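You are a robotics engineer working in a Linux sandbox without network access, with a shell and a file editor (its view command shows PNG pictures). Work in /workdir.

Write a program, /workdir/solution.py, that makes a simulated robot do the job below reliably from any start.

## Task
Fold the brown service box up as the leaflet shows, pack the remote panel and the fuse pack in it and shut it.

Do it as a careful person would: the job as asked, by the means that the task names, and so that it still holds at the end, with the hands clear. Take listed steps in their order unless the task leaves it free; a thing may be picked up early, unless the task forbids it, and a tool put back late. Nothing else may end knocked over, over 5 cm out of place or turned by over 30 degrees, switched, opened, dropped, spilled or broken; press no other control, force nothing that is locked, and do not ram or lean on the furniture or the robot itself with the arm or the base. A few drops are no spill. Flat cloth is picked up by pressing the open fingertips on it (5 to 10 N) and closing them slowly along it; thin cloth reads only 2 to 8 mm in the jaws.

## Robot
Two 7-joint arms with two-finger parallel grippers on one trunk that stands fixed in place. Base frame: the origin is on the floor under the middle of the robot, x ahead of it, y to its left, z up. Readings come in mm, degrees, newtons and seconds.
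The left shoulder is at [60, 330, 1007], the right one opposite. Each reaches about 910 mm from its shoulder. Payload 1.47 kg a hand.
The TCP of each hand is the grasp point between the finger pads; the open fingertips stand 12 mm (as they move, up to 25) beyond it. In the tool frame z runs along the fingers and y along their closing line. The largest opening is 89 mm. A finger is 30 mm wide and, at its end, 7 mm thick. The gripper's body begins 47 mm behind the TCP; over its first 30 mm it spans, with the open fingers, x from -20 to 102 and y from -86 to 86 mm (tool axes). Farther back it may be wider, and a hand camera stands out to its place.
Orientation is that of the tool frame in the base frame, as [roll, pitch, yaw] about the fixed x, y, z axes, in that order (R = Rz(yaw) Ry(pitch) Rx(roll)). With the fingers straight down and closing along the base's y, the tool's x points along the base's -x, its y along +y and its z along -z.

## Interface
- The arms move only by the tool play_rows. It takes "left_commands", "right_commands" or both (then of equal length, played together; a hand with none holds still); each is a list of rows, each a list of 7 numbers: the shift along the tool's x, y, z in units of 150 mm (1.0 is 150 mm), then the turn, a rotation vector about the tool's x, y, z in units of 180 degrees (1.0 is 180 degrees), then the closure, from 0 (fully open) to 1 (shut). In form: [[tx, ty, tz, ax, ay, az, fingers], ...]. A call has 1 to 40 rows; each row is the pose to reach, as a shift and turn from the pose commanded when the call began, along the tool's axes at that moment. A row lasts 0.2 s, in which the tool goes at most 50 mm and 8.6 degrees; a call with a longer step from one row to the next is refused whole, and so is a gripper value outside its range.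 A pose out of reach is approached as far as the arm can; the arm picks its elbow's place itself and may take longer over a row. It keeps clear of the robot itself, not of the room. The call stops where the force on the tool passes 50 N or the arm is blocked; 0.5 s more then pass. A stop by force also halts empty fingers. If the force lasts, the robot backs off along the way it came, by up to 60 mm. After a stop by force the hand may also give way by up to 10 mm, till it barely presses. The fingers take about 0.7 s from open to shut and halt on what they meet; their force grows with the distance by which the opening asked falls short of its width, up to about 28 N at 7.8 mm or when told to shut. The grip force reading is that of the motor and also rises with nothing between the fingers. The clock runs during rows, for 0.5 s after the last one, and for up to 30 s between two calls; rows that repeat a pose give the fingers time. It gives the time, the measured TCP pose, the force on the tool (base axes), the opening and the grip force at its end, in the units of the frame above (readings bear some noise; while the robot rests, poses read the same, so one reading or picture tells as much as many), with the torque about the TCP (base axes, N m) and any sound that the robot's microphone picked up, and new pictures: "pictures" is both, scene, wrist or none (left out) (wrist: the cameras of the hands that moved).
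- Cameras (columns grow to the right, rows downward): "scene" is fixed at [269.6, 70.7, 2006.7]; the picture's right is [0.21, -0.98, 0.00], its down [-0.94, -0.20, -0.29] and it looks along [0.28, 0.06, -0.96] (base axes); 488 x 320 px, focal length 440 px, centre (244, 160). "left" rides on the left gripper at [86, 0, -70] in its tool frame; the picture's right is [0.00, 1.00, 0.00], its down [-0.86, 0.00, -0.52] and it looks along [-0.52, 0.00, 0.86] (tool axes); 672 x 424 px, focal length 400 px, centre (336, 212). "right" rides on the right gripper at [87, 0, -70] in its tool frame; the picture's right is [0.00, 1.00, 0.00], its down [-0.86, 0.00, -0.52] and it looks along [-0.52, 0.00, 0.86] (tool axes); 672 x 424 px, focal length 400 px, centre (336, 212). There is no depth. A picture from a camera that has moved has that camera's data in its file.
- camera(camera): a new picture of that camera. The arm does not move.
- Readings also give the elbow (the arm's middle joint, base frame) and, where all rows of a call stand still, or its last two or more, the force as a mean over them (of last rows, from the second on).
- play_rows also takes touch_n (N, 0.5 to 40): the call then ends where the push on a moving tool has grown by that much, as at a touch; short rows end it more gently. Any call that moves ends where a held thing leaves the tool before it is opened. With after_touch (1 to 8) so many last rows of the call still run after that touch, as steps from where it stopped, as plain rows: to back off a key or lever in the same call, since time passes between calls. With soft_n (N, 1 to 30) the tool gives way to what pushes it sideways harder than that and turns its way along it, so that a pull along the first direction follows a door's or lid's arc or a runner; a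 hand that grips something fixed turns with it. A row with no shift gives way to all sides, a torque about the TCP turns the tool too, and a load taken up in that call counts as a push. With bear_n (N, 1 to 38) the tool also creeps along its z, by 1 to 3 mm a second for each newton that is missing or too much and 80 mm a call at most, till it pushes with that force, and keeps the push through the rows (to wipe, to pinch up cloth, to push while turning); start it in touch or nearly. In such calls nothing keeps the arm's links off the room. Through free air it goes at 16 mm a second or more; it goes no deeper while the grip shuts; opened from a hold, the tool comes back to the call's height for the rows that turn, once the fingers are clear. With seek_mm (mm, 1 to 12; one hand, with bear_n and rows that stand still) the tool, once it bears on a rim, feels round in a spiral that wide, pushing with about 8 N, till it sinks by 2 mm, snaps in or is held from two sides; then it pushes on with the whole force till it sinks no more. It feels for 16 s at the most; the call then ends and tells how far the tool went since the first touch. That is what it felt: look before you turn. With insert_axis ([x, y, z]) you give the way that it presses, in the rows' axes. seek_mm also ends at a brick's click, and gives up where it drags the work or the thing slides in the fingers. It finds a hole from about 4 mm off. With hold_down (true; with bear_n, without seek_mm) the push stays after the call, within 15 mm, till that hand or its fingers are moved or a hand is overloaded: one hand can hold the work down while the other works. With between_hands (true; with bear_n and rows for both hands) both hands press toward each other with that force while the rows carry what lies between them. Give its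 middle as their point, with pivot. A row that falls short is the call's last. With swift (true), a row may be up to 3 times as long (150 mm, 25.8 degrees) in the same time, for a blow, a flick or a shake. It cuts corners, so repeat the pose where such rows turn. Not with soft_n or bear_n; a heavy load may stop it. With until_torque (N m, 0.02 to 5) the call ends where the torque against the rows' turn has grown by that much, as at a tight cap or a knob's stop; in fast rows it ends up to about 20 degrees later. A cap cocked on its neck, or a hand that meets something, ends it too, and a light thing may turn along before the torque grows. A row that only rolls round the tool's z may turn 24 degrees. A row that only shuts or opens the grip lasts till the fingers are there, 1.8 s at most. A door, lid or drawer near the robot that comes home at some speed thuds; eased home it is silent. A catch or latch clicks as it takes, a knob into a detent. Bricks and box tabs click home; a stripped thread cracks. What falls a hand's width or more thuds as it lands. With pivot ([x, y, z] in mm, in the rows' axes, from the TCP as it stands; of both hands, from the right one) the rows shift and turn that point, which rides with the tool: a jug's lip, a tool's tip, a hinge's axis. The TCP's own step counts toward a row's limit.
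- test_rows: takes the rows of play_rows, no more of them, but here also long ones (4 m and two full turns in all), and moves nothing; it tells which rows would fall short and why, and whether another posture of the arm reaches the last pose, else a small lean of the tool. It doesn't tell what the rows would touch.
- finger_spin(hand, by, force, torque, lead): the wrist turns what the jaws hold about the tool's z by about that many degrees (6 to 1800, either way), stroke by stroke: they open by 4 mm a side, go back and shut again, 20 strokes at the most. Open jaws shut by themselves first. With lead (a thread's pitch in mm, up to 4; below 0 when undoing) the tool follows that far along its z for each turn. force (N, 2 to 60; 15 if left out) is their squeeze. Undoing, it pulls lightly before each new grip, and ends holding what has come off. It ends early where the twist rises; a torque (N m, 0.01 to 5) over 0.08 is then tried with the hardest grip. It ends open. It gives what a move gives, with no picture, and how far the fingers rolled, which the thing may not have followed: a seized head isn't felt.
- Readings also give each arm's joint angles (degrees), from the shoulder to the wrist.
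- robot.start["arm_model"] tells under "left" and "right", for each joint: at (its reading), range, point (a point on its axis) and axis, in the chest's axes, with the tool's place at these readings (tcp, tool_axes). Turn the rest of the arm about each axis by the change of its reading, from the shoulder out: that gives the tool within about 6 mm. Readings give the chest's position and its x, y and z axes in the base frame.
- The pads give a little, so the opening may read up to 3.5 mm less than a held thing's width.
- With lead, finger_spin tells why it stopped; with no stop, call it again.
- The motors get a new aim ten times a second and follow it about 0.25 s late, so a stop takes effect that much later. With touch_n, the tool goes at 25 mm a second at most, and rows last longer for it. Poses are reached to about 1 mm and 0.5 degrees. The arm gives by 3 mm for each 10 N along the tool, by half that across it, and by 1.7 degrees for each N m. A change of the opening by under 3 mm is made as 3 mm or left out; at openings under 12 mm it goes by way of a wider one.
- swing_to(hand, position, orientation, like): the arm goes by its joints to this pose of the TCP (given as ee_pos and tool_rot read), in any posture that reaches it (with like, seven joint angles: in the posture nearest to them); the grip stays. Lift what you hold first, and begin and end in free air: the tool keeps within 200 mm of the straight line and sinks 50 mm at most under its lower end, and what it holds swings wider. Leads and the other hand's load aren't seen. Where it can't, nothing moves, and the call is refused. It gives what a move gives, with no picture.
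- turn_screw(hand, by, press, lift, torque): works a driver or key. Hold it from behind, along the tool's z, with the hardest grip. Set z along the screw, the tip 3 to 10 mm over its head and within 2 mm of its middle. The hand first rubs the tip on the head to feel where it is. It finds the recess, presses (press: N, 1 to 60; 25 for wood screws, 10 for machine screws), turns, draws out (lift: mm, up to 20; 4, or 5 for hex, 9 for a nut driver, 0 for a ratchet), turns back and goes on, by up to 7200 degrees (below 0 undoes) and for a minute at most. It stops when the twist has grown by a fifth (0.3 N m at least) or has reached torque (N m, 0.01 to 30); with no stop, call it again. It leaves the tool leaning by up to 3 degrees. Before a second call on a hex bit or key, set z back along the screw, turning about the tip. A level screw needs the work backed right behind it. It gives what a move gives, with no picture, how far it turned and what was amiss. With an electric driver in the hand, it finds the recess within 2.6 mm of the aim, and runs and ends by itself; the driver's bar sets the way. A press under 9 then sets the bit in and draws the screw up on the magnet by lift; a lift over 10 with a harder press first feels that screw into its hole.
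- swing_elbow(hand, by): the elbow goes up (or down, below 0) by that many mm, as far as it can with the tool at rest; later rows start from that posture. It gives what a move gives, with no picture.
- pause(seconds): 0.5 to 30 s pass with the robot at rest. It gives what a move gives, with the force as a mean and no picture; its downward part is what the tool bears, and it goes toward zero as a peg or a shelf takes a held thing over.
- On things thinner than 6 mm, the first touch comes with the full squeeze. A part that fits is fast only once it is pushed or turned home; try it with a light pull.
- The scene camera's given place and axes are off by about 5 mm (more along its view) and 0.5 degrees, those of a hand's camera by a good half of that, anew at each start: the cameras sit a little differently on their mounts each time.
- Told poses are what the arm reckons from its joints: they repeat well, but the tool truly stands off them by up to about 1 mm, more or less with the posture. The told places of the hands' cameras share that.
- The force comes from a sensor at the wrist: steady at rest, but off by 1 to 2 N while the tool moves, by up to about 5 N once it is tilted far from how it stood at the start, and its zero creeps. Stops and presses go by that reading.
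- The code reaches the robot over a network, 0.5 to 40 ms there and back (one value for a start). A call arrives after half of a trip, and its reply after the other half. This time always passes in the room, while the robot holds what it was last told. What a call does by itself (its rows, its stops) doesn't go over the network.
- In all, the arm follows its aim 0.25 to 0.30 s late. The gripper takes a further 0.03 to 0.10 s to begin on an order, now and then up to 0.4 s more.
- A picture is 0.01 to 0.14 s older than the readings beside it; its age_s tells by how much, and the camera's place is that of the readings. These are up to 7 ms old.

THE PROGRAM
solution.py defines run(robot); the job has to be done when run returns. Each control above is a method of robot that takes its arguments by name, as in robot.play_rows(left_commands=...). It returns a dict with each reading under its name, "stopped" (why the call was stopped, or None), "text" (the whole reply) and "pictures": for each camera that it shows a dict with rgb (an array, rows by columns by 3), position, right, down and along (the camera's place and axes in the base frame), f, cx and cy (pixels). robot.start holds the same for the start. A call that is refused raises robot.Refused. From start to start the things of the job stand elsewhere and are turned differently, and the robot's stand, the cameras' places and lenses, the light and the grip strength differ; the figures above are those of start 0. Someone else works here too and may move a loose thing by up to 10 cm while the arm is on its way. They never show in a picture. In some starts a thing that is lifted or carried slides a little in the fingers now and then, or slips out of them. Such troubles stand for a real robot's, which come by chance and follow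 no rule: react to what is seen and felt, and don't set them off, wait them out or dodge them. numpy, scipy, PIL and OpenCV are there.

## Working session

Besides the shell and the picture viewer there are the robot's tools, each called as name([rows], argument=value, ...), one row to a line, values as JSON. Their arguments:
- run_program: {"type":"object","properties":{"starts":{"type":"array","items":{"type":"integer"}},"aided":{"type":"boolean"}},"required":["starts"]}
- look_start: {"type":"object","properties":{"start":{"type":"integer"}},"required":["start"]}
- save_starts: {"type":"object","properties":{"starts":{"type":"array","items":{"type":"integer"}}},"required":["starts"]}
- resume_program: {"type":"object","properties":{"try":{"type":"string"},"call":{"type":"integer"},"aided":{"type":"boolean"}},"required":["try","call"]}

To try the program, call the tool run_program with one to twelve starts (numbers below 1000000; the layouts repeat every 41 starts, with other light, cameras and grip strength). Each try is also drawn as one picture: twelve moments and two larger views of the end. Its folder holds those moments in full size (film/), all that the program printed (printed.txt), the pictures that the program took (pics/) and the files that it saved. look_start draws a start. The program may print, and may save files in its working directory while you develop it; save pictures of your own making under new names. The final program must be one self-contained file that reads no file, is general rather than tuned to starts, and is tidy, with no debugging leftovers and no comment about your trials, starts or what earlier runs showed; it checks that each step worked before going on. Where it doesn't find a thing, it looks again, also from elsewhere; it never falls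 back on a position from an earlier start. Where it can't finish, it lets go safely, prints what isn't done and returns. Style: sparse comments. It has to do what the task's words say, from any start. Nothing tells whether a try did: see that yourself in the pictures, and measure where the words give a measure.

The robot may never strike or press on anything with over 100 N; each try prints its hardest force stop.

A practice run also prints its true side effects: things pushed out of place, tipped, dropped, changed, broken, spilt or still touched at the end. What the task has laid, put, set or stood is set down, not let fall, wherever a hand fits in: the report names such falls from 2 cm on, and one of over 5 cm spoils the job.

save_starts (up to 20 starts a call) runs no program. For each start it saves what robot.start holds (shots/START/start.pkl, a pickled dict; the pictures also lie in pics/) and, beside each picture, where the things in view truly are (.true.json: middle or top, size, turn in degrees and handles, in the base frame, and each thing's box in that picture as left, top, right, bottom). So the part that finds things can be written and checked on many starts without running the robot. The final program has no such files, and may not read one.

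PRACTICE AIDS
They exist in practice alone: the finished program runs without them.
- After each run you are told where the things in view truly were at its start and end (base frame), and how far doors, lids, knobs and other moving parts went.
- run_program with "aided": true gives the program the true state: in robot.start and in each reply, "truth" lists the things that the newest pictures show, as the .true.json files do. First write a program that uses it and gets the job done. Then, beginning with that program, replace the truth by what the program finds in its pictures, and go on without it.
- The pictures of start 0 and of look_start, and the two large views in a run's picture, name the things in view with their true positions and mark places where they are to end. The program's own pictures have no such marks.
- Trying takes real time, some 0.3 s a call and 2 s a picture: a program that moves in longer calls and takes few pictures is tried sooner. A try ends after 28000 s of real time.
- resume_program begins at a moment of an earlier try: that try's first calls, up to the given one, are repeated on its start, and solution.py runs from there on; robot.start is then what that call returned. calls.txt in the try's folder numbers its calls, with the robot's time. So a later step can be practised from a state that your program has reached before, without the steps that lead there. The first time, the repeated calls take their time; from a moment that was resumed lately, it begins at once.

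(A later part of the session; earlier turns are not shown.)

```bash
cd /workdir; grep "^75 " runs/048_start24/log.txt; cat tools/build.py tools/ed.py
```

```text
## Context 2
Wrist->TCP 246 along tool + 76 lateral; upper arm 297, forearm 351. Natural hand pose: camera on top, leaning 35-50deg to own side (slim -x side down).
Wings/flap: raise back wall first (step 6), then press lid flat again on table and crease wings/flap there. Ears only need ~155-165 (set 75-88). Flap needs F finger as shoehorn.
Leaflet corner can be 10-30mm from the blank (starts 2,3,9,17,40).
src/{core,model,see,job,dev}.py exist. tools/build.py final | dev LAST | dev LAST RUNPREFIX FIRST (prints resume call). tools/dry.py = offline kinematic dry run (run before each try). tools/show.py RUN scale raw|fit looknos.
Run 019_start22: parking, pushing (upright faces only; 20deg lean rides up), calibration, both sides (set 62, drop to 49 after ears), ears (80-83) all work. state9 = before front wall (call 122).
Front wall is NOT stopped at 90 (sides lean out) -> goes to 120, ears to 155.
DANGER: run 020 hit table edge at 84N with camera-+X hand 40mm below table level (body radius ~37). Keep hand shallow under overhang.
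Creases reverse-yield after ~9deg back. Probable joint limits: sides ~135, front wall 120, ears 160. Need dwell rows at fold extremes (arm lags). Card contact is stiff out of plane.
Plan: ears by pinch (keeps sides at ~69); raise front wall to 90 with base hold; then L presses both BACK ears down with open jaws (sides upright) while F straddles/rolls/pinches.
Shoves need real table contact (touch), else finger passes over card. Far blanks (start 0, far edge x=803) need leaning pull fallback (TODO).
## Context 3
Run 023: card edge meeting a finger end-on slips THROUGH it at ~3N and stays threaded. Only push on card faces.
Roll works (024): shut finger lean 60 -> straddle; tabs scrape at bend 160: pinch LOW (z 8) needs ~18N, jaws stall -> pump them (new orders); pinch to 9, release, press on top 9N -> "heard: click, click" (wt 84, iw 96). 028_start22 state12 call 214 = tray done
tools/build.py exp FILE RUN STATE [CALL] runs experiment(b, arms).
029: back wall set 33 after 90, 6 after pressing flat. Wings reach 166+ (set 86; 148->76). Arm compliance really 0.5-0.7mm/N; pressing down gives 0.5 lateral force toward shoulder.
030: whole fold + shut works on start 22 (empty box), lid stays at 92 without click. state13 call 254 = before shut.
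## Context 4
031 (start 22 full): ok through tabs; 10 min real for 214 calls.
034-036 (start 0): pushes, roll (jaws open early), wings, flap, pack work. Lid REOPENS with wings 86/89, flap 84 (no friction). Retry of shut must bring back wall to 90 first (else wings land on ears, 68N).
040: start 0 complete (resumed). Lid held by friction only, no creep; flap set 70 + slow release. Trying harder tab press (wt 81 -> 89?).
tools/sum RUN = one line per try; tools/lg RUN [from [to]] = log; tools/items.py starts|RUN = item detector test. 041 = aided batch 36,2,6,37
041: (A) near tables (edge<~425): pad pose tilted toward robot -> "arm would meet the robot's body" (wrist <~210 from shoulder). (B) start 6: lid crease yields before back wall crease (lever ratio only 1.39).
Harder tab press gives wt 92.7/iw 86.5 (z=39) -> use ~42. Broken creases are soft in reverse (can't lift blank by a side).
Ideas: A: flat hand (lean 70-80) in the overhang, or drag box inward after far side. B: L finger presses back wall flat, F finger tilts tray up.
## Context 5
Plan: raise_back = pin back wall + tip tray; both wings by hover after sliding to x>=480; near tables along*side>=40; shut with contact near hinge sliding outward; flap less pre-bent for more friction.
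Layouts start:edge/yaw+lid side: 29:? 37:? 42:? 25:313/-0R 24:321/5L 36:322/-7R 21:323/-5R 7:325/-1L 15:326/-2L 17:326/5L 11:328/-4L 23:332/1R 10:341/2L 5:348/-0L 16:357/2R 2:357/-6R 18:363/-2R 28:366/-4R 39:369/5L 38:370/-1L 1:371/4R 8:372/-14R 3:373/-0R 30:3
tools/ed.py: Ed('job').rep(a,b) / .fn(name,newsrc) edit helpers
Steps now: 11 raise_back, 12 far wing, 13 near wing, 14 flap, 15 pack, 16 shut, 17 rest
043: start 6 works with new raise_back + shut
044 (25,24,36,17,40): near tables too cramped at depth 40 (rock, near ears). Start 40 (edge 424): 17 pushes oscillating; roll popped open when jaws released before click, blind retry 69N.
75 hold_at l(18 23 12) g0 F(-3 2 5) q(119 -41 -106 157 19 1 -99) bw=0 tilt=0 stops so far: 1, the hardest at 50 N | stopped in row 3 (left hand): the force on the tool passed its limit at 50 N (the readings are from after the stop); the commanded pose is now the measured one
import sys,json,glob,os
# build.py final | dev LAST | dev LAST RUNPREFIX FIRST | exp FILE RUNPREFIX STATE CALL
src="\n\n".join(open(f'/workdir/src/{f}.py').read() for f in('core','model','see','job'))
if sys.argv[1]!='final':
    state,first,last=None,0,sys.argv[2]
    if len(sys.argv)>3:
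        d=glob.glob(f'/workdir/runs/{sys.argv[3]}*')[0]; first=int(sys.argv[4]); state=json.load(open(f'{d}/state{first}.json'))
        if len(sys.argv)>5: state['n']=int(sys.argv[5])
        print('resume',d.split('/')[-1],state['n'])
    if sys.argv[1]=='exp':
        src+="\n"+open(sys.argv[2]).read()+f"\ndef plan_steps(b): return [('exp',lambda:experiment(b,b.arms))]*{first+1}\n"; last=first
    src+=open('/workdir/src/dev.py').read()+f"\nSTATE={state!r}\nFIRST={first}\nSNAP={os.environ.get('SNAP','dict()')}\nLAST={last}\n"
open('/workdir/solution.py','w').write(src); compile(src,'s','exec')
import re
class Ed:
    def __init__(s,f): s.f=f'/workdir/src/{f}.py'; s.t=open(s.f).read()
    def rep(s,a,b):
        assert s.t.count(a)==1,(s.t.count(a),a); s.t=s.t.replace(a,b); s.save()
    def fn(s,name,new):
        m=list(re.finditer(r'^( *)def '+name+r'\(',s.t,re.M)); assert len(m)==1,(name,len(m)); m=m[0]
        e=re.compile(r'\n+(?= {0,%d}\S|\Z)'%len(m[1])).search(s.t,m.end())
        s.t=s.t[:m.start()]+new.strip('\n')+s.t[e.start():] if new else s.t[:m.start()]+s.t[e.end():]; s.save()
    def save(s): open(s.f,'w').write(s.t)
```

```bash
cd /workdir && cat src/see.py
```

```text
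Item = namedtuple("Item", "name size")
ITEMS = REMOTE, FUSES = Item("remote panel", (96.0, 50.0, 22.0)), Item("fuse pack", (80.0, 46.0, 24.0))


def disc(radius):
    return cv2.getStructuringElement(cv2.MORPH_ELLIPSE, (2 * radius + 1, 2 * radius + 1))


def grown(mask, radius):
    return cv2.dilate(mask.astype(np.uint8), disc(radius)) > 0


def opened(mask, radius):
    return cv2.morphologyEx(mask.astype(np.uint8), cv2.MORPH_OPEN, disc(radius)) > 0


def sample(image, pixels):
    pixels = np.clip(pixels, -9, 9999).astype(np.float32)
    return cv2.remap(image.astype(np.float32), pixels[..., 0], pixels[..., 1], cv2.INTER_LINEAR)


def painted(shape, polygons):
    mask = np.zeros(shape, np.uint8)
    for polygon in polygons:
        cv2.fillPoly(mask, [np.round(np.clip(polygon, -9999, 9999) * 8).astype(np.int32)], 1, shift=3)
    return mask > 0


def block(x, y, z):
    return np.array([(a, b, c) for a in x for b in y for c in z], float)


def hand_blocks(pose):
    """Boxes round the fingers, their links, the body, the camera and the wrist."""
    half, tip = pose.gap / 2, tip_length(pose.gap)
    blocks = [block((-19, 19), (s * (half - 4), s * (half + 18)), (tip - 45, tip + 4)) for s in (1, -1)]
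    blocks += [block((-22, 22), (s * (half - 4), s * (half + 45)), (tip - 60, tip - 35)) for s in (1, -1)]
    blocks += [block((-40, 40), (-60 - half, 60 + half), (-150, -25)), block((30, 115), (-32, 32), (-130, -50)),
               block((-65, 65), (-65, 65), (-300, -90))]
    return [pose.p + corners @ pose.R.T for corners in blocks]


class View:
    """A hand camera's picture. Its mount holds the shift and turn by which the camera sits off its told place."""

    def __init__(self, hand, picture, poses, mount):
        self.hand, self.mount = hand, mount
        self.told_place = np.array(picture["position"], float)
        self.told_axes = np.array([picture["right"], picture["down"], picture["along"]], float).T
        self.focal, self.centre = picture["f"], np.array([picture["cx"], picture["cy"]]) - 0.5
        self.rgb = cv2.GaussianBlur(picture["rgb"].astype(np.float32), (0, 0), 0.8)
        self.shape = self.rgb.shape[:2]
        self.light = self.rgb.max(axis=2)
        self.red, self.blue = (np.log((self.rgb[..., c] + 6) / (self.rgb[..., 1] + 6)) for c in (0, 2))
        blocks = [b for h, pose in poses.items() for b in hand_blocks(pose)[:4 if h == hand else None]]
        hulls = [cv2.convexHull(self.project(b).astype(np.float32))[:, 0] for b in blocks
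                 if ((b - self.told_place) @ self.told_axes[:, 2]).max() > 20]
        self.seen = ~painted(self.shape, hulls)
        self.card = (self.red > -0.07) & (self.blue < -0.1) & (self.blue > -0.45) & (self.light > 45) & self.seen
        self.table = (self.red < -0.2) & (self.light > 55) & self.seen

    def project(self, points):
        q = ((points - self.told_place) @ self.told_axes - self.mount[:3]) @ turn(np.radians(self.mount[3:]))
        return self.centre + self.focal * q[..., :2] / np.maximum(q[..., 2:], 10)

    def place(self):
        return self.told_place + self.told_axes @ self.mount[:3]

    def ground(self, pixels, z=TABLE):
        rays = np.concatenate([(pixels - self.centre) / self.focal, np.ones_like(pixels[..., :1])], axis=-1)
        rays = rays @ (self.told_axes @ turn(np.radians(self.mount[3:]))).T
        return self.place() + rays * (z - self.place()[2]) / np.minimum(rays[..., 2:], -0.05)

    def faces(self, box):
        """The corners of each panel's face that is turned towards the camera."""
        eye, placings, faces = box.frame.local(self.place()), box.placings(), []
        for name, panel in PANELS.items():
            R, shift = placings[name]
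            corners = np.c_[panel.outline, np.full(len(panel.outline), CARD / 2)] @ R.T + shift
            faces.append(corners + R[:, 2] * CARD / 2 * np.tanh((eye - corners[0]) @ R[:, 2] / 10))
        pixels = self.project(box.frame.point(np.vstack(faces)))
        return np.split(pixels, np.cumsum([len(face) for face in faces])[:-1])

    def outline(self, box):
        return painted(self.shape, self.faces(box))


class Plan:
    """A grid on the table top."""

    def __init__(self, cell):
        self.cell, self.corner = cell, np.array([150.0, -800.0])
        x, y = np.meshgrid(np.arange(150, 1050, cell), np.arange(-800, 900, cell))
        self.points = np.dstack([x, y, np.full(x.shape, TABLE)])

    def of(self, view, mask):
        return sample(mask, view.project(self.points)) > 0.5

    def at(self, values, points):
        return sample(values, (np.reshape(points, (1, -1, 3))[..., :2] - self.corner) / self.cell)[0]


def find_edge(views):
    """The table's front edge, as a frame whose x leads into the table."""
    plan, points = Plan(2), []
    for view in views:
        top = opened(plan.of(view, view.table), 4)
        floor = plan.of(view, view.seen & ~grown(view.card, 3) & ~view.table)
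        for row, first in enumerate(top.argmax(axis=1)):
            if first > 12 and floor[row, first - 12:first - 1].all():
                points.append(plan.points[row, first, :2])
    points = np.reshape(points, (-1, 2))
    best = np.zeros(len(points), bool)
    for yaw in np.arange(-25, 25, 0.25):
        depth = points @ level(yaw)[:2]
        near = np.abs(depth - depth[::5, None]) < 4
        best = max([best, *near], key=np.sum)
    if best.sum() < 40 or np.ptp(points[best, 1]) < 200:
        return None
    slope, x = np.polyfit(points[best, 1], points[best, 0], 1)
    rim = 5.0
    return Frame((x - rim, 0), -np.degrees(np.arctan(slope)))


def clearance(views, edge, box, ignore=0, assume_unseen=False):
    """A function that tells how far points on the table are from anything but the box and lines up to a width."""
    plan = Plan(4)
    free = ~np.any([plan.of(view, view.seen) for view in views], axis=0) & assume_unseen
    free |= edge.local(plan.points)[..., 0] < 16
    for view in views:
        free |= plan.of(view, view.table | grown(view.outline(box), 3))
    blocked = opened(~free, ignore // 8) if ignore else ~free
    distance = np.minimum(cv2.distanceTransform((~blocked).astype(np.uint8), cv2.DIST_L2, 5), 999) * plan.cell
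    return lambda points: plan.at(distance, points)


def search_box(views, box, yaws):
    """The place anywhere on the table where the box's outline best matches the card in the pictures."""
    plan, reach, best = Plan(6), 75, (-np.inf, box.frame)
    votes = [plan.of(v, v.card) * 2.0 - plan.of(v, v.seen) for v in views]
    for yaw in yaws:
        turned, score = Box(Frame(box.frame.origin, yaw, box.frame.side), box.angles), 0
        for view, vote in zip(views, votes):
            shadows = [(view.ground(face) - box.frame.origin)[:, :2] / plan.cell + reach for face in view.faces(turned)]
            shadow = painted((2 * reach + 1,) * 2, shadows)
            kernel = 1.5 * shadow - 0.5 * grown(shadow, 2)
            score = score + cv2.filter2D(vote.astype(np.float32), -1, kernel, borderType=cv2.BORDER_CONSTANT)
        if score.max() > best[0]:
            best = score.max(), Frame(plan.points.reshape(-1, 3)[score.argmax()], yaw, box.frame.side)
    return Box(best[1], box.angles)


def search_angle(views, box, name):
    def misfit(angle):
        trial = box.folded({name: angle})
        wrong = sum(np.count_nonzero((v.outline(trial) ^ v.card) & v.seen) for v in views)
        return wrong + 2 * abs(angle - box.angles[name])

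    return box.folded({name: min(range(0, 140, 8), key=misfit)})


class Border:
    """Points on the box's outline in one view, and where the card's border lies beside each of them."""

    def __init__(self, view, box, reach):
        self.view = view
        faces = view.faces(box)
        starts = np.cumsum([0] + [len(face) for face in faces])
        corners, rows = np.vstack(faces), []
        for start, face in zip(starts, faces):
            for i in range(len(face)):
                j = (i + 1) % len(face)
                length = np.linalg.norm(face[j] - face[i])
                rows += [(start + i, start + j, t / length) for t in np.arange(4, length - 3, 5)]
        first, second, share = np.reshape(rows, (-1, 3)).T
        self.first, self.second, self.share = first.astype(int), second.astype(int), share[:, None]
        points = self.points(box)
        normals = (corners[self.second] - corners[self.first])[:, ::-1] * (1, -1)
        normals /= np.linalg.norm(normals, axis=1, keepdims=True)

        def across(image, steps):
            return sample(image, points[:, None] + np.asarray(steps)[..., None] * normals[:, None])

        covered = painted(view.shape, faces)
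        normals[across(covered, [3])[:, 0] > 0.5] *= -1
        usable = (across(covered, [3, 6, 9]).max(axis=1) < 0.5) & (across(covered, [-3, -5]).min(axis=1) > 0.5)
        steps = np.arange(-reach - 3, reach + 4)
        card = across(view.card, steps)
        ends = sum(card[:, k:k + 2 * reach + 2] * (1 if k < 3 else -1) for k in range(6)) > 2.2
        nearest = np.where(ends, np.abs(steps[2:-3] + 0.5), np.inf).argmin(axis=1)
        fine = steps[2:-3][nearest, None] + 0.5 + np.linspace(-3.5, 3.5, 15)
        colours = across(view.rgb, fine)
        contrast = colours[:, 0] - colours[:, -1]
        inside = np.einsum("nsc,nc->ns", colours - colours[:, -1:], contrast) / ((contrast ** 2).sum(1)[:, None] + 1)
        offset = fine[:, 0] - 0.25 + 0.5 * np.clip(3 * inside - 1, 0, 1).sum(axis=1)
        self.visible = usable & (across(view.seen, [-4, 0, 4]).min(axis=1) > 0.5)
        self.found = self.visible & ends.any(axis=1) & (across(view.seen, fine).min(axis=1) > 0.5)
        self.normals, self.targets = normals, points + offset[:, None] * normals

    def points(self, box):
        corners = np.vstack(self.view.faces(box))
        return corners[self.first] * (1 - self.share) + corners[self.second] * self.share

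    def errors(self, box):
        return ((self.points(box) - self.targets) * self.normals).sum(axis=1)[self.found]


def fit_box(views, box, creases=(), calibrate=False):
    """Fits the box's outline to the pictures. Gives the box and the share of its outline that was found."""
    mounts = list({v.hand: v.mount for v in views}.values()) if calibrate else []
    guess = np.r_[box.frame.origin[:2], box.frame.yaw, [box.angles[c] for c in creases], np.zeros(6 * len(mounts))]
    spread = np.r_[50, 50, 20, [8] * len(creases), [1, 1, 1, 0.15, 0.15, 0.15] * len(mounts)]
    values = np.concatenate([guess[:3 + len(creases)], *mounts])

    def build(values):
        for mount, row in zip(mounts, values[3 + len(creases):].reshape(-1, 6)):
            mount[:] = row
        return Box(Frame(values[:2], values[2], box.frame.side), {**box.angles, **dict(zip(creases, values[3:]))})

    def errors(values):
        trial = build(values)
        return np.concatenate([border.errors(trial) for border in borders])

    for reach in (24, 16, 10, 6, 4, 3):
        borders = [Border(view, build(values), reach) for view in views]
        error = errors(values)
        slopes = np.column_stack([(errors(values + step) - error) / 0.05 for step in 0.05 * np.eye(len(values))])
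        change = np.zeros(len(values))
        for _ in range(5):
            weighted = slopes.T / (1 + ((error + slopes @ change) * 4 / reach) ** 2)
            change = np.linalg.solve(weighted @ slopes + np.diag(spread ** -2.0),
                                     (guess - values) / spread ** 2 - weighted @ error)
        values = values + change
    matched = np.count_nonzero(np.abs(errors(values)) < 2.5)
    return build(values), matched / max(sum(border.visible.sum() for border in borders), 80)


def match_face(view, item, blob):
    """Fits the remote's face, a pale screen and a red button on a dark ground, round a red blob."""
    x, y = np.meshgrid(np.arange(-29, 45, 1.5), np.arange(-21.75, 22, 1.5))
    face = np.dstack([x, y, np.full(x.shape, item.size[2])])
    inside = np.minimum(16.3 - np.abs(x - 23), 17.7 - np.abs(y)), 8 - np.hypot(x + 14.5, y)
    pattern = np.column_stack([np.clip(depth / 3 + 0.5, 0, 1).ravel() for depth in inside])
    pattern -= pattern.mean(axis=0)
    solver = np.linalg.pinv(pattern)

    def errors(values):
        colours = sample(view.rgb, view.project(Frame(values, values[2]).point(face))).reshape(-1, 3)
        colours -= colours.mean(axis=0)
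        shades = solver @ colours
        shades[0] = np.maximum(shades[0], 0)
        return (colours - pattern @ shades).ravel() / (np.linalg.norm(colours) + 1e-6)

    button = view.ground(blob, TABLE + item.size[2]).mean(axis=0)
    guess = min((np.r_[(button + 14.5 * level(yaw))[:2], yaw] for yaw in range(0, 360, 10)),
                key=lambda values: np.linalg.norm(errors(values)))
    values = refine(errors, guess)
    return values, np.linalg.norm(errors(values)) / 0.62


def match_block(view, item, blob):
    """Fits the outline of a block of the item's size to a blob."""
    length, width, height = item.size
    corners = block((-length / 2, length / 2), (-width / 2, width / 2), (0, height))
    directions = np.array([level(a)[:2] for a in range(0, 360, 10)]).T
    extent = (blob @ directions).max(axis=0)
    centre, _, yaw = cv2.minAreaRect(view.ground(blob, TABLE + height / 2)[:, :2].astype(np.float32))
    scale = np.linalg.norm(np.r_[centre, TABLE] - view.place()) / view.focal

    def errors(values):
        gaps = scale * ((view.project(Frame(values, values[2]).point(corners)) @ directions).max(axis=0) - extent)
        return 2 * np.arcsinh((gaps - np.clip(gaps.mean(), -2, 2)) / 2)

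    values = min((refine(errors, np.r_[centre, yaw + extra]) for extra in (0, 90)),
                 key=lambda values: np.linalg.norm(errors(values)))
    return values, np.abs(errors(values)).mean() / 2.6


def refine(errors, values):
    for _ in range(10):
        slopes = np.column_stack([errors(values + step) - errors(values - step) for step in np.eye(len(values)) / 2])
        values = values - np.clip(np.linalg.lstsq(slopes, errors(values), rcond=None)[0], -5, 5)
    return values


def find_item(views, item, edge):
    """The item's frame, x along its length, from the view that shows it best."""
    found = []
    for view, tint in product(views, (0.45, 0.3, 0.18)):
        if item is REMOTE:
            mask, match = (view.red + np.minimum(view.blue, 0) > tint), match_face
        else:
            mask, match = (view.blue + np.maximum(view.red, 0) < -tint) & (np.abs(view.red - 0.15) < 0.3), match_block
        mask = opened(mask & (view.light > 45) & view.seen, 1)
        _, labels = cv2.connectedComponents(grown(mask, 2).astype(np.uint8))
        hidden = grown(np.pad(~view.seen[1:-1, 1:-1], 1, constant_values=True), 2)
        for label in np.flatnonzero(np.bincount(labels[mask]) > 30):
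            blob = mask & (labels == label)
            if not (blob & hidden).any():
                values, misfit = match(view, item, np.argwhere(blob)[:, ::-1].astype(float))
                frame = Frame(values, values[2])
                if misfit < 1 and edge.local(frame.origin)[0] > -40:
                    found.append(((misfit + 0.3) * np.linalg.norm(frame.origin - view.place()), frame))
    return min(found, key=lambda pair: pair[0])[1] if found else None
```

```bash
cd /workdir && grep -h " q(" runs/048_start24/log.txt | sed -E 's/ (g[0-9]+|F\([^)]*\)|G[0-9]+|[A-Za-z]+=[-0-9]+)//g; s/stops so far.*//' | cut -c1-120 | head -90
```

```text
1 survey l(467 458 1032) q(-89 -24 60 114 21 79 145) r(505 -90 1069) 
42 views l(58 120 282) q(64 -35 -78 116 6 84 -98) 
71 far_side l(-123 27 -5) q(108 -9 -58 171 29 2 -65) r(127 -40 25) 
74 hold_at l(19 23 14) q(119 -41 -106 157 19 2 -98) 
75 hold_at l(18 23 12) q(119 -41 -106 157 19 1 -99) 
76 withdraw l(18 56 160) q(69 -38 -58 157 12 32 -80) 
78 views l(63 284 265) q(63 -46 -81 124 8 81 -88) r(64 -155 264) 
93 far_side l(-120 26 -4) q(112 -10 -66 171 19 2 -60) r(125 -38 25) 
96 hold_at l(21 24 12) q(120 -42 -108 155 10 2 -92) 
97 hold_at l(21 23 12) q(120 -42 -108 155 10 2 -93) 
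100 let_go l(19 25 95) q(96 -35 -81 157 10 16 -83) 
101 views l(59 283 264) q(65 -50 -81 123 6 80 -86) r(59 -156 265) 
105 far_side l(-121 27 -6) q(2 -6 56 166 71 13 -99) r(125 -38 25) 
125 near_side r(-105 -38 2) q(-45 -46 110 156 150 53 -162) 
126 turn_in r(-32 -37 52) q(-53 -48 100 149 133 57 -155) 
127 turn_in r(-71 -83 120) q(-26 -46 72 161 118 54 -148) 
129 views l(39 283 263) r(39 -154 263) q(-59 -2 67 123 59 75 -108) 
157 take l(-96 5 63) q(-11 -17 55 156 50 32 96) 
158 take l(-95 4 23) q(-14 -4 59 157 47 18 97) 
159 prop l(-82 7 45) q(-16 -10 57 156 58 26 86) r(-50 -209 13) q(-8 18 10 145 73 55 -158) 
160 prop r(-51 -179 14) q(-5 18 12 145 78 53 -158) 
161 raise_front l(-81 5 22) q(-20 -1 62 156 40 17 100) 
187 views l(35 282 263) q(18 -3 -52 122 42 95 -124) r(37 -154 264) 
191 take l(-82 6 61) q(-26 -19 68 153 54 34 93) 
192 take l(-82 6 20) q(-41 1 83 156 36 16 104) 
193 prop l(-81 8 49) q(-27 -16 67 155 65 31 81) r(0 -105 14) 
196 hold_at l(0 107 16) q(-13 19 3 146 78 61 -163) 
197 hold_at l(-0 107 15) q(-13 20 3 146 78 61 -164) 
221 lay_lid l(-115 245 96) q(-16 -112 -111 181 -66 90 -98) left hand out of reach, approached as far as the arm can: row
222 withdraw l(-133 278 239) q(1 -100 -54 168 -14 82 -98) 
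224 views l(30 282 262) q(58 -59 -76 130 -1 74 -83) r(30 -155 262) 
229 lay_lid l(-116 245 100) q(-17 -115 -112 181 -66 93 -97) left hand out of reach, approached as far as the arm can: ro
230 withdraw l(-134 277 243) q(1 -100 -52 168 -13 82 -97) 
232 views l(30 281 262) q(59 -59 -76 129 -1 74 -83) r(30 -155 262) 
237 lay_lid l(-116 245 95) q(-16 -112 -112 181 -67 90 -98) left hand out of reach, approached as far as the arm can: row
238 withdraw l(-133 278 238) q(1 -100 -54 168 -14 82 -98) 
240 views l(29 281 263) q(58 -60 -76 130 -2 74 -83) r(29 -155 262) 
245 lay_lid l(-116 245 95) q(-16 -112 -112 181 -66 90 -99) left hand out of reach, approached as far as the arm can: row
246 withdraw l(-134 278 238) q(1 -100 -54 168 -14 82 -98) 
248 views l(30 282 263) q(59 -59 -76 129 -1 74 -83) r(30 -155 262) 
```

```bash
cd /workdir && cat tools/dry.py; python3 - <<'E'
import pickle,numpy as np
s=pickle.load(open('/workdir/shots/0/start.pkl','rb'))
for h in('left','right'): print(np.round(s['arm_model'][h]['range']).tolist(), np.round(s['arm_model'][h]['axis'][0],2))
E
```

```text
import sys
for _f in ('core','model','see','job'): exec(compile(open(f'/workdir/src/{_f}.py').read(),f'/workdir/src/{_f}.py','exec'))
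import pickle,collections
from scipy.spatial import cKDTree
def cloud(p):
    h,t=p.gap/2,tip_length(p.gap); g=lambda x,y,z:block(*[np.linspace(a,b,max(2,int(abs(b-a)/14))) for a,b in(x,y,z)])
    c=[g((-13,13),(s*h,s*(h+7)),(t-41,t-.5)) for s in(1,-1)]+[g((-14,14),(s*h,s*(h+48)),(t-72,t-55)) for s in(1,-1)]+[g((-20,38),(-60,60),(-150,-47)),g((64,102),(-21,21),(-100,-59)),g((-60,40),(-35,35),(-140,-100))]
    return p.p+np.vstack(c)@p.R.T
class Fake:
    class Refused(Exception): pass
    def __init__(s):
        s.start=pickle.load(open('/workdir/shots/0/start.pkl','rb')); s.r=dict(s.start,stopped=None,text='click'); s.n=0; s.w=collections.defaultdict(lambda:[0,999,999]); s.t=0
        s.p={h:Pose(np.array(s.r[h+'_ee_pos']),Rotation.from_euler('xyz',s.r[h+'_tool_rot'],degrees=True).as_matrix(),89) for h in HANDS}
    def out(s):
        for h,p in s.p.items(): s.r.update({h+'_ee_pos':p.p,h+'_tool_rot':Rotation.from_matrix(p.R).as_euler('xyz',degrees=True),h+'_grip_width':p.gap})
        s.n+=1; return dict(s.r)
    def swing_to(s,hand,position,orientation,like): s.p[hand]=Pose(np.array(position),Rotation.from_euler('xyz',orientation,degrees=True).as_matrix(),s.p[hand].gap); return s.out()
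    def pause(s,seconds): return s.out()
    def play_rows(s,**k):
        p0=dict(s.p); rows={h:k[h+'_commands'] for h in HANDS if h+'_commands' in k}
        for i in range(len(list(rows.values())[0])):
            w=s.w[s.step]; s.t+=.2
            for h in rows:
                r=np.array(rows[h][i]); q=Pose(p0[h].p+p0[h].R@r[:3]*150,p0[h].R@turn(r[3:6]*np.pi),89*(1-r[6]))
                assert np.linalg.norm(q.p-s.p[h].p)<=50 and np.degrees(np.linalg.norm(rotvec(q.R.T@s.p[h].R)))<=8.6,'step'
                s.p[h]=q; w[0]=max(w[0],(lambda d:np.hypot(np.hypot(*d[:2])-76,d[2]-246))((q.p-b.arms.chain[h].shoulder)@q.R))
            c=[cloud(p) for p in s.p.values()]; d=cKDTree(c[0]).query(c[1])[0].min(); d<min(15,w[1]) and EX>400 and print('close',s.step,round(d),[np.round(b.box.frame.local(p.p)).tolist() for p in s.p.values()]); w[1]=min(w[1],d); c=np.vstack(c); c=c[c[:,0]>EX]
            if len(c): w[2]=min(w[2],c[:,2].min()-740)
        return s.out()
for EX,yaw in ((490,4),(325,183)):
    f=Fake(); b=Bench(f); W={ITEMS[0]:Frame((EX+100,-100),20),ITEMS[1]:Frame((EX+230,-150),-40)}
    b.views=lambda poses,b=b:(b.arms.move({h:[p] for h,p in poses.items()}),[None]*len(poses))[1]
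    find_edge=lambda v:Frame((EX,0),0); search_box=lambda *a:Box(Frame((EX+120,300),yaw)); fit_box=lambda v,box,*a,**k:(box,1); search_angle=lambda v,box,*a:box
    find_item=lambda v,i,*a:W[i]; clearance=lambda *a,**k:(lambda p:np.full(len(np.reshape(p,(-1,3))),99.))
    if 'S0' not in dir(): S0,D0=Shifter.shove,Packer.carry
    def sh(s,x): S0(s,x); b.box=Box(x.frames[-1],b.box.angles)
    def sd(s,i,g,p,a): D0(s,i,g,p,a); W[i]=Frame(p,a)
    Shifter.shove,Packer.carry,Packer.holds=sh,sd,lambda s,i:True
    try: exec(open('/workdir/tools/dry_extra.py').read())
    except FileNotFoundError: pass
    for i,(name,step) in enumerate(plan_steps(b)): f.step=i; step()
    print(EX,f.n,'calls',round(f.t),'s  step:reach/hands/table',' '.join(f'{k}:{w[0]:.0f}/{w[1]:.0f}/{w[2]:.0f}' for k,w in f.w.items()))
[[-175.0, 175.0], [-116.0, 118.0], [-175.0, 175.0], [-3.0, 181.0], [-175.0, 175.0], [-95.0, 178.0], [-175.0, 175.0]] [ 0.  0. -1.]
[[-175.0, 175.0], [-116.0, 118.0], [-175.0, 175.0], [-3.0, 181.0], [-175.0, 175.0], [-95.0, 178.0], [-175.0, 175.0]] [0. 0. 1.]
```

```bash
cd /workdir
SNAP="{'ears':(1,'')}" python3 tools/build.py dev 8 048_start40 8
```

```text
resume 048_start40 119
```

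resume_program(try="048_start40", call=119, aided=true)

```text
start 40: the program ran to its end; ended at 301 s after 30 calls; force stops 0; side effects: none; picture: runs/049_start40/film.png
truly, at the start (base frame, mm): brown service box middle [580.0, 190.0, 741.0], turned -32.0 degrees; remote panel middle [600.0, -40.0, 751.0], turned 106.0 degrees; brown service box inside top [581.0, 191.0, 743.0], turned -32.0 degrees; fuse pack middle [700.0, -103.0, 752.0], turned 171.0 degrees; brown service box left back ear middle [545.0, 335.0, 741.0], turned to 0.0 degrees (shut 90.0, open 0.0); brown service box left lid wing middle [608.0, 419.0, 741.0], turned to 0.0 degrees (shut 90.0, open 0.0); brown service box left side middle [489.0, 245.0, 741.0], turned to -0.0 degrees (shut 90.0, open 0.0); brown service box back wall middle [635.0, 280.0, 741.0], turned to -0.0 degrees (shut 90.0, open 0.0); brown service box inner wall middle [495.0, 52.0, 741.0], turned to 0.0 degrees (shut 90.0, open 0.0); brown service box lid middle [688.0, 366.0, 741.0], turned to 0.0 degrees (shut 90.0, open 0.0); brown service box right front ear middle [614.0, 43.0, 741.0], turned to -0.0 degrees (shut 90.0, open 0.0); brown service box wall top middle [510.0, 75.0, 741.0], turned to -0.0 degrees (shut 90.0, open 0.0); brown service box front wall middle [524.0, 99.0, 741.0], turned to -0.0 degrees (shut 90.0, open 0.0); brown service box lid flap middle [739.0, 448.0, 741.0], turned to 0.0 degrees (shut 90.0, open 0.0); brown service box left front ear middle [433.0, 154.0, 741.0], turned to -0.0 degrees (shut 90.0, open 0.0); brown service box right back ear middle [725.0, 224.0, 741.0], turned to 0.0 degrees (shut 90.0, open 0.0)
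truly, at the end (base frame, mm): brown service box middle [495.0, -12.0, 742.0], turned -4.0 degrees; remote panel middle [523.0, -318.0, 751.0], turned 91.0 degrees; brown service box inside top [496.0, -11.0, 743.0], turned -4.0 degrees; fuse pack middle [663.0, -322.0, 752.0], turned 91.0 degrees; brown service box right front ear middle [558.0, -99.0, 777.0], turned to 83.8 degrees (shut 90.0, open 0.0); brown service box left front ear middle [425.0, -88.0, 776.0], turned to 86.2 degrees (shut 90.0, open 0.0); brown service box inner wall middle [484.0, -174.0, 743.0], turned to 1.3 degrees (shut 90.0, open 0.0); brown service box wall top middle [486.0, -146.0, 742.0], turned to 1.2 degrees (shut 90.0, open 0.0); brown service box lid flap middle [518.0, 290.0, 741.0], turned to -0.0 degrees (shut 90.0, open 0.0); brown service box front wall middle [488.0, -118.0, 742.0], turned to -0.0 degrees (shut 90.0, open 0.0); brown service box lid middle [511.0, 194.0, 741.0], turned to 0.0 degrees (shut 90.0, open 0.0); brown service box left lid wing middle [415.0, 204.0, 742.0], turned to 0.6 degrees (shut 90.0, open 0.0); brown service box right lid wing middle [606.0, 190.0, 742.0], turned to 0.0 degrees (shut 90.0, open 0.0); brown service box left side middle [404.0, -6.0, 764.0], turned to 65.8 degrees (shut 90.0, open 0.0); brown service box right side middle [589.0, -19.0, 763.0], turned to 60.2 degrees (shut 90.0, open 0.0); brown service box left back ear middle [435.0, 72.0, 775.0], turned to 87.6 degrees (shut 90.0, open 0.0)
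truly, parts that move: brown service box left back ear turns from 90 (shut) to 0 (open) degrees: 0 at the start, -0.8 to 162.4 on the way, 87.6 at the end; brown service box left lid wing turns from 90 (shut) to 0 (open) degrees: 0 at the start, 0 to 0.6 on the way, 0.6 at the end; brown service box left side turns from 90 (shut) to 0 (open) degrees: -0 at the start, -6.3 to 134.6 on the way, 65.8 at the end; brown service box back wall turns from 90 (shut) to 0 (open) degrees: -0 at the start, -0.4 to 1.5 on the way, -0 at the end; brown service box inner wall turns from 90 (shut) to 0 (open) degrees: 0 at the start, 0 to 1.3 on the way, 1.3 at the end; brown service box lid turns from 90 (shut) to 0 (open) degrees: 0 at the start, 0 to 0.2 on the way, 0 at the end; brown service box right front ear turns from 90 (shut) to 0 (open) degrees: -0 at the start, -0 to 161.7 on the way, 83.8 at the end; brown service box wall top turns from 90 (shut) to 0 (open) degrees: -0 at the start, -0 to 1.2 on the way, 1.2 at the end
```

```bash
cd /workdir && tools/lg 049
```

```text
== 8 fold the back ears in (call 119)
120 hold_at r(-1 -101 12) g0 Nfe=86 Ffe=84 Ns=65 Fs=59 
122 ears l(159 116 103) g60 
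123 ears l(157 114 30) g60 
124 ears l(126 116 32) g60 Fs=81 Fbe=15 
125 ears l(96 110 32) g60 Fs=84 Fbe=58 
126 ears l(84 80 33) g60 Fs=68 Fbe=110 
127 ears l(81 53 32) g50 Fs=62 Fbe=136 
128 ears l(76 51 32) g27 Fs=84 Fbe=152 
129 ears l(75 50 32) g17 Fs=89 Fbe=161 
130 ears l(76 50 32) g17 
131 ears l(82 60 33) g56 Fs=62 Fbe=130 
132 ears l(83 84 37) g60 Fs=60 Fbe=102 
133 ears l(84 90 101) g60 Fbe=88 
134 ears l(-159 115 101) g60 
135 ears l(-158 116 34) g60 
136 ears l(-126 116 33) g60 Ns=82 Nbe=12 
137 ears l(-96 110 33) g60 Ns=92 Nbe=51 
138 ears l(-84 79 33) g60 Ns=74 Nbe=111 
139 ears l(-82 51 33) g50 Ns=68 Nbe=140 
140 ears l(-76 49 33) g26 Ns=82 Nbe=153 
141 ears l(-76 49 33) g17 Ns=87 Nbe=162 
142 ears l(-76 49 33) g17 
143 ears l(-82 60 33) g56 Ns=68 Nbe=132 
144 ears l(-85 84 37) g60 Ns=66 Nbe=104 
145 ears l(-84 90 101) g60 Nbe=88 
  LOOK 148 True q=0.91 at 494.7 -11.0 -4.4 err -0.3 1.0 -0.4  Fs=58/60 Ns=64/66
== 9 END (call 149)
```

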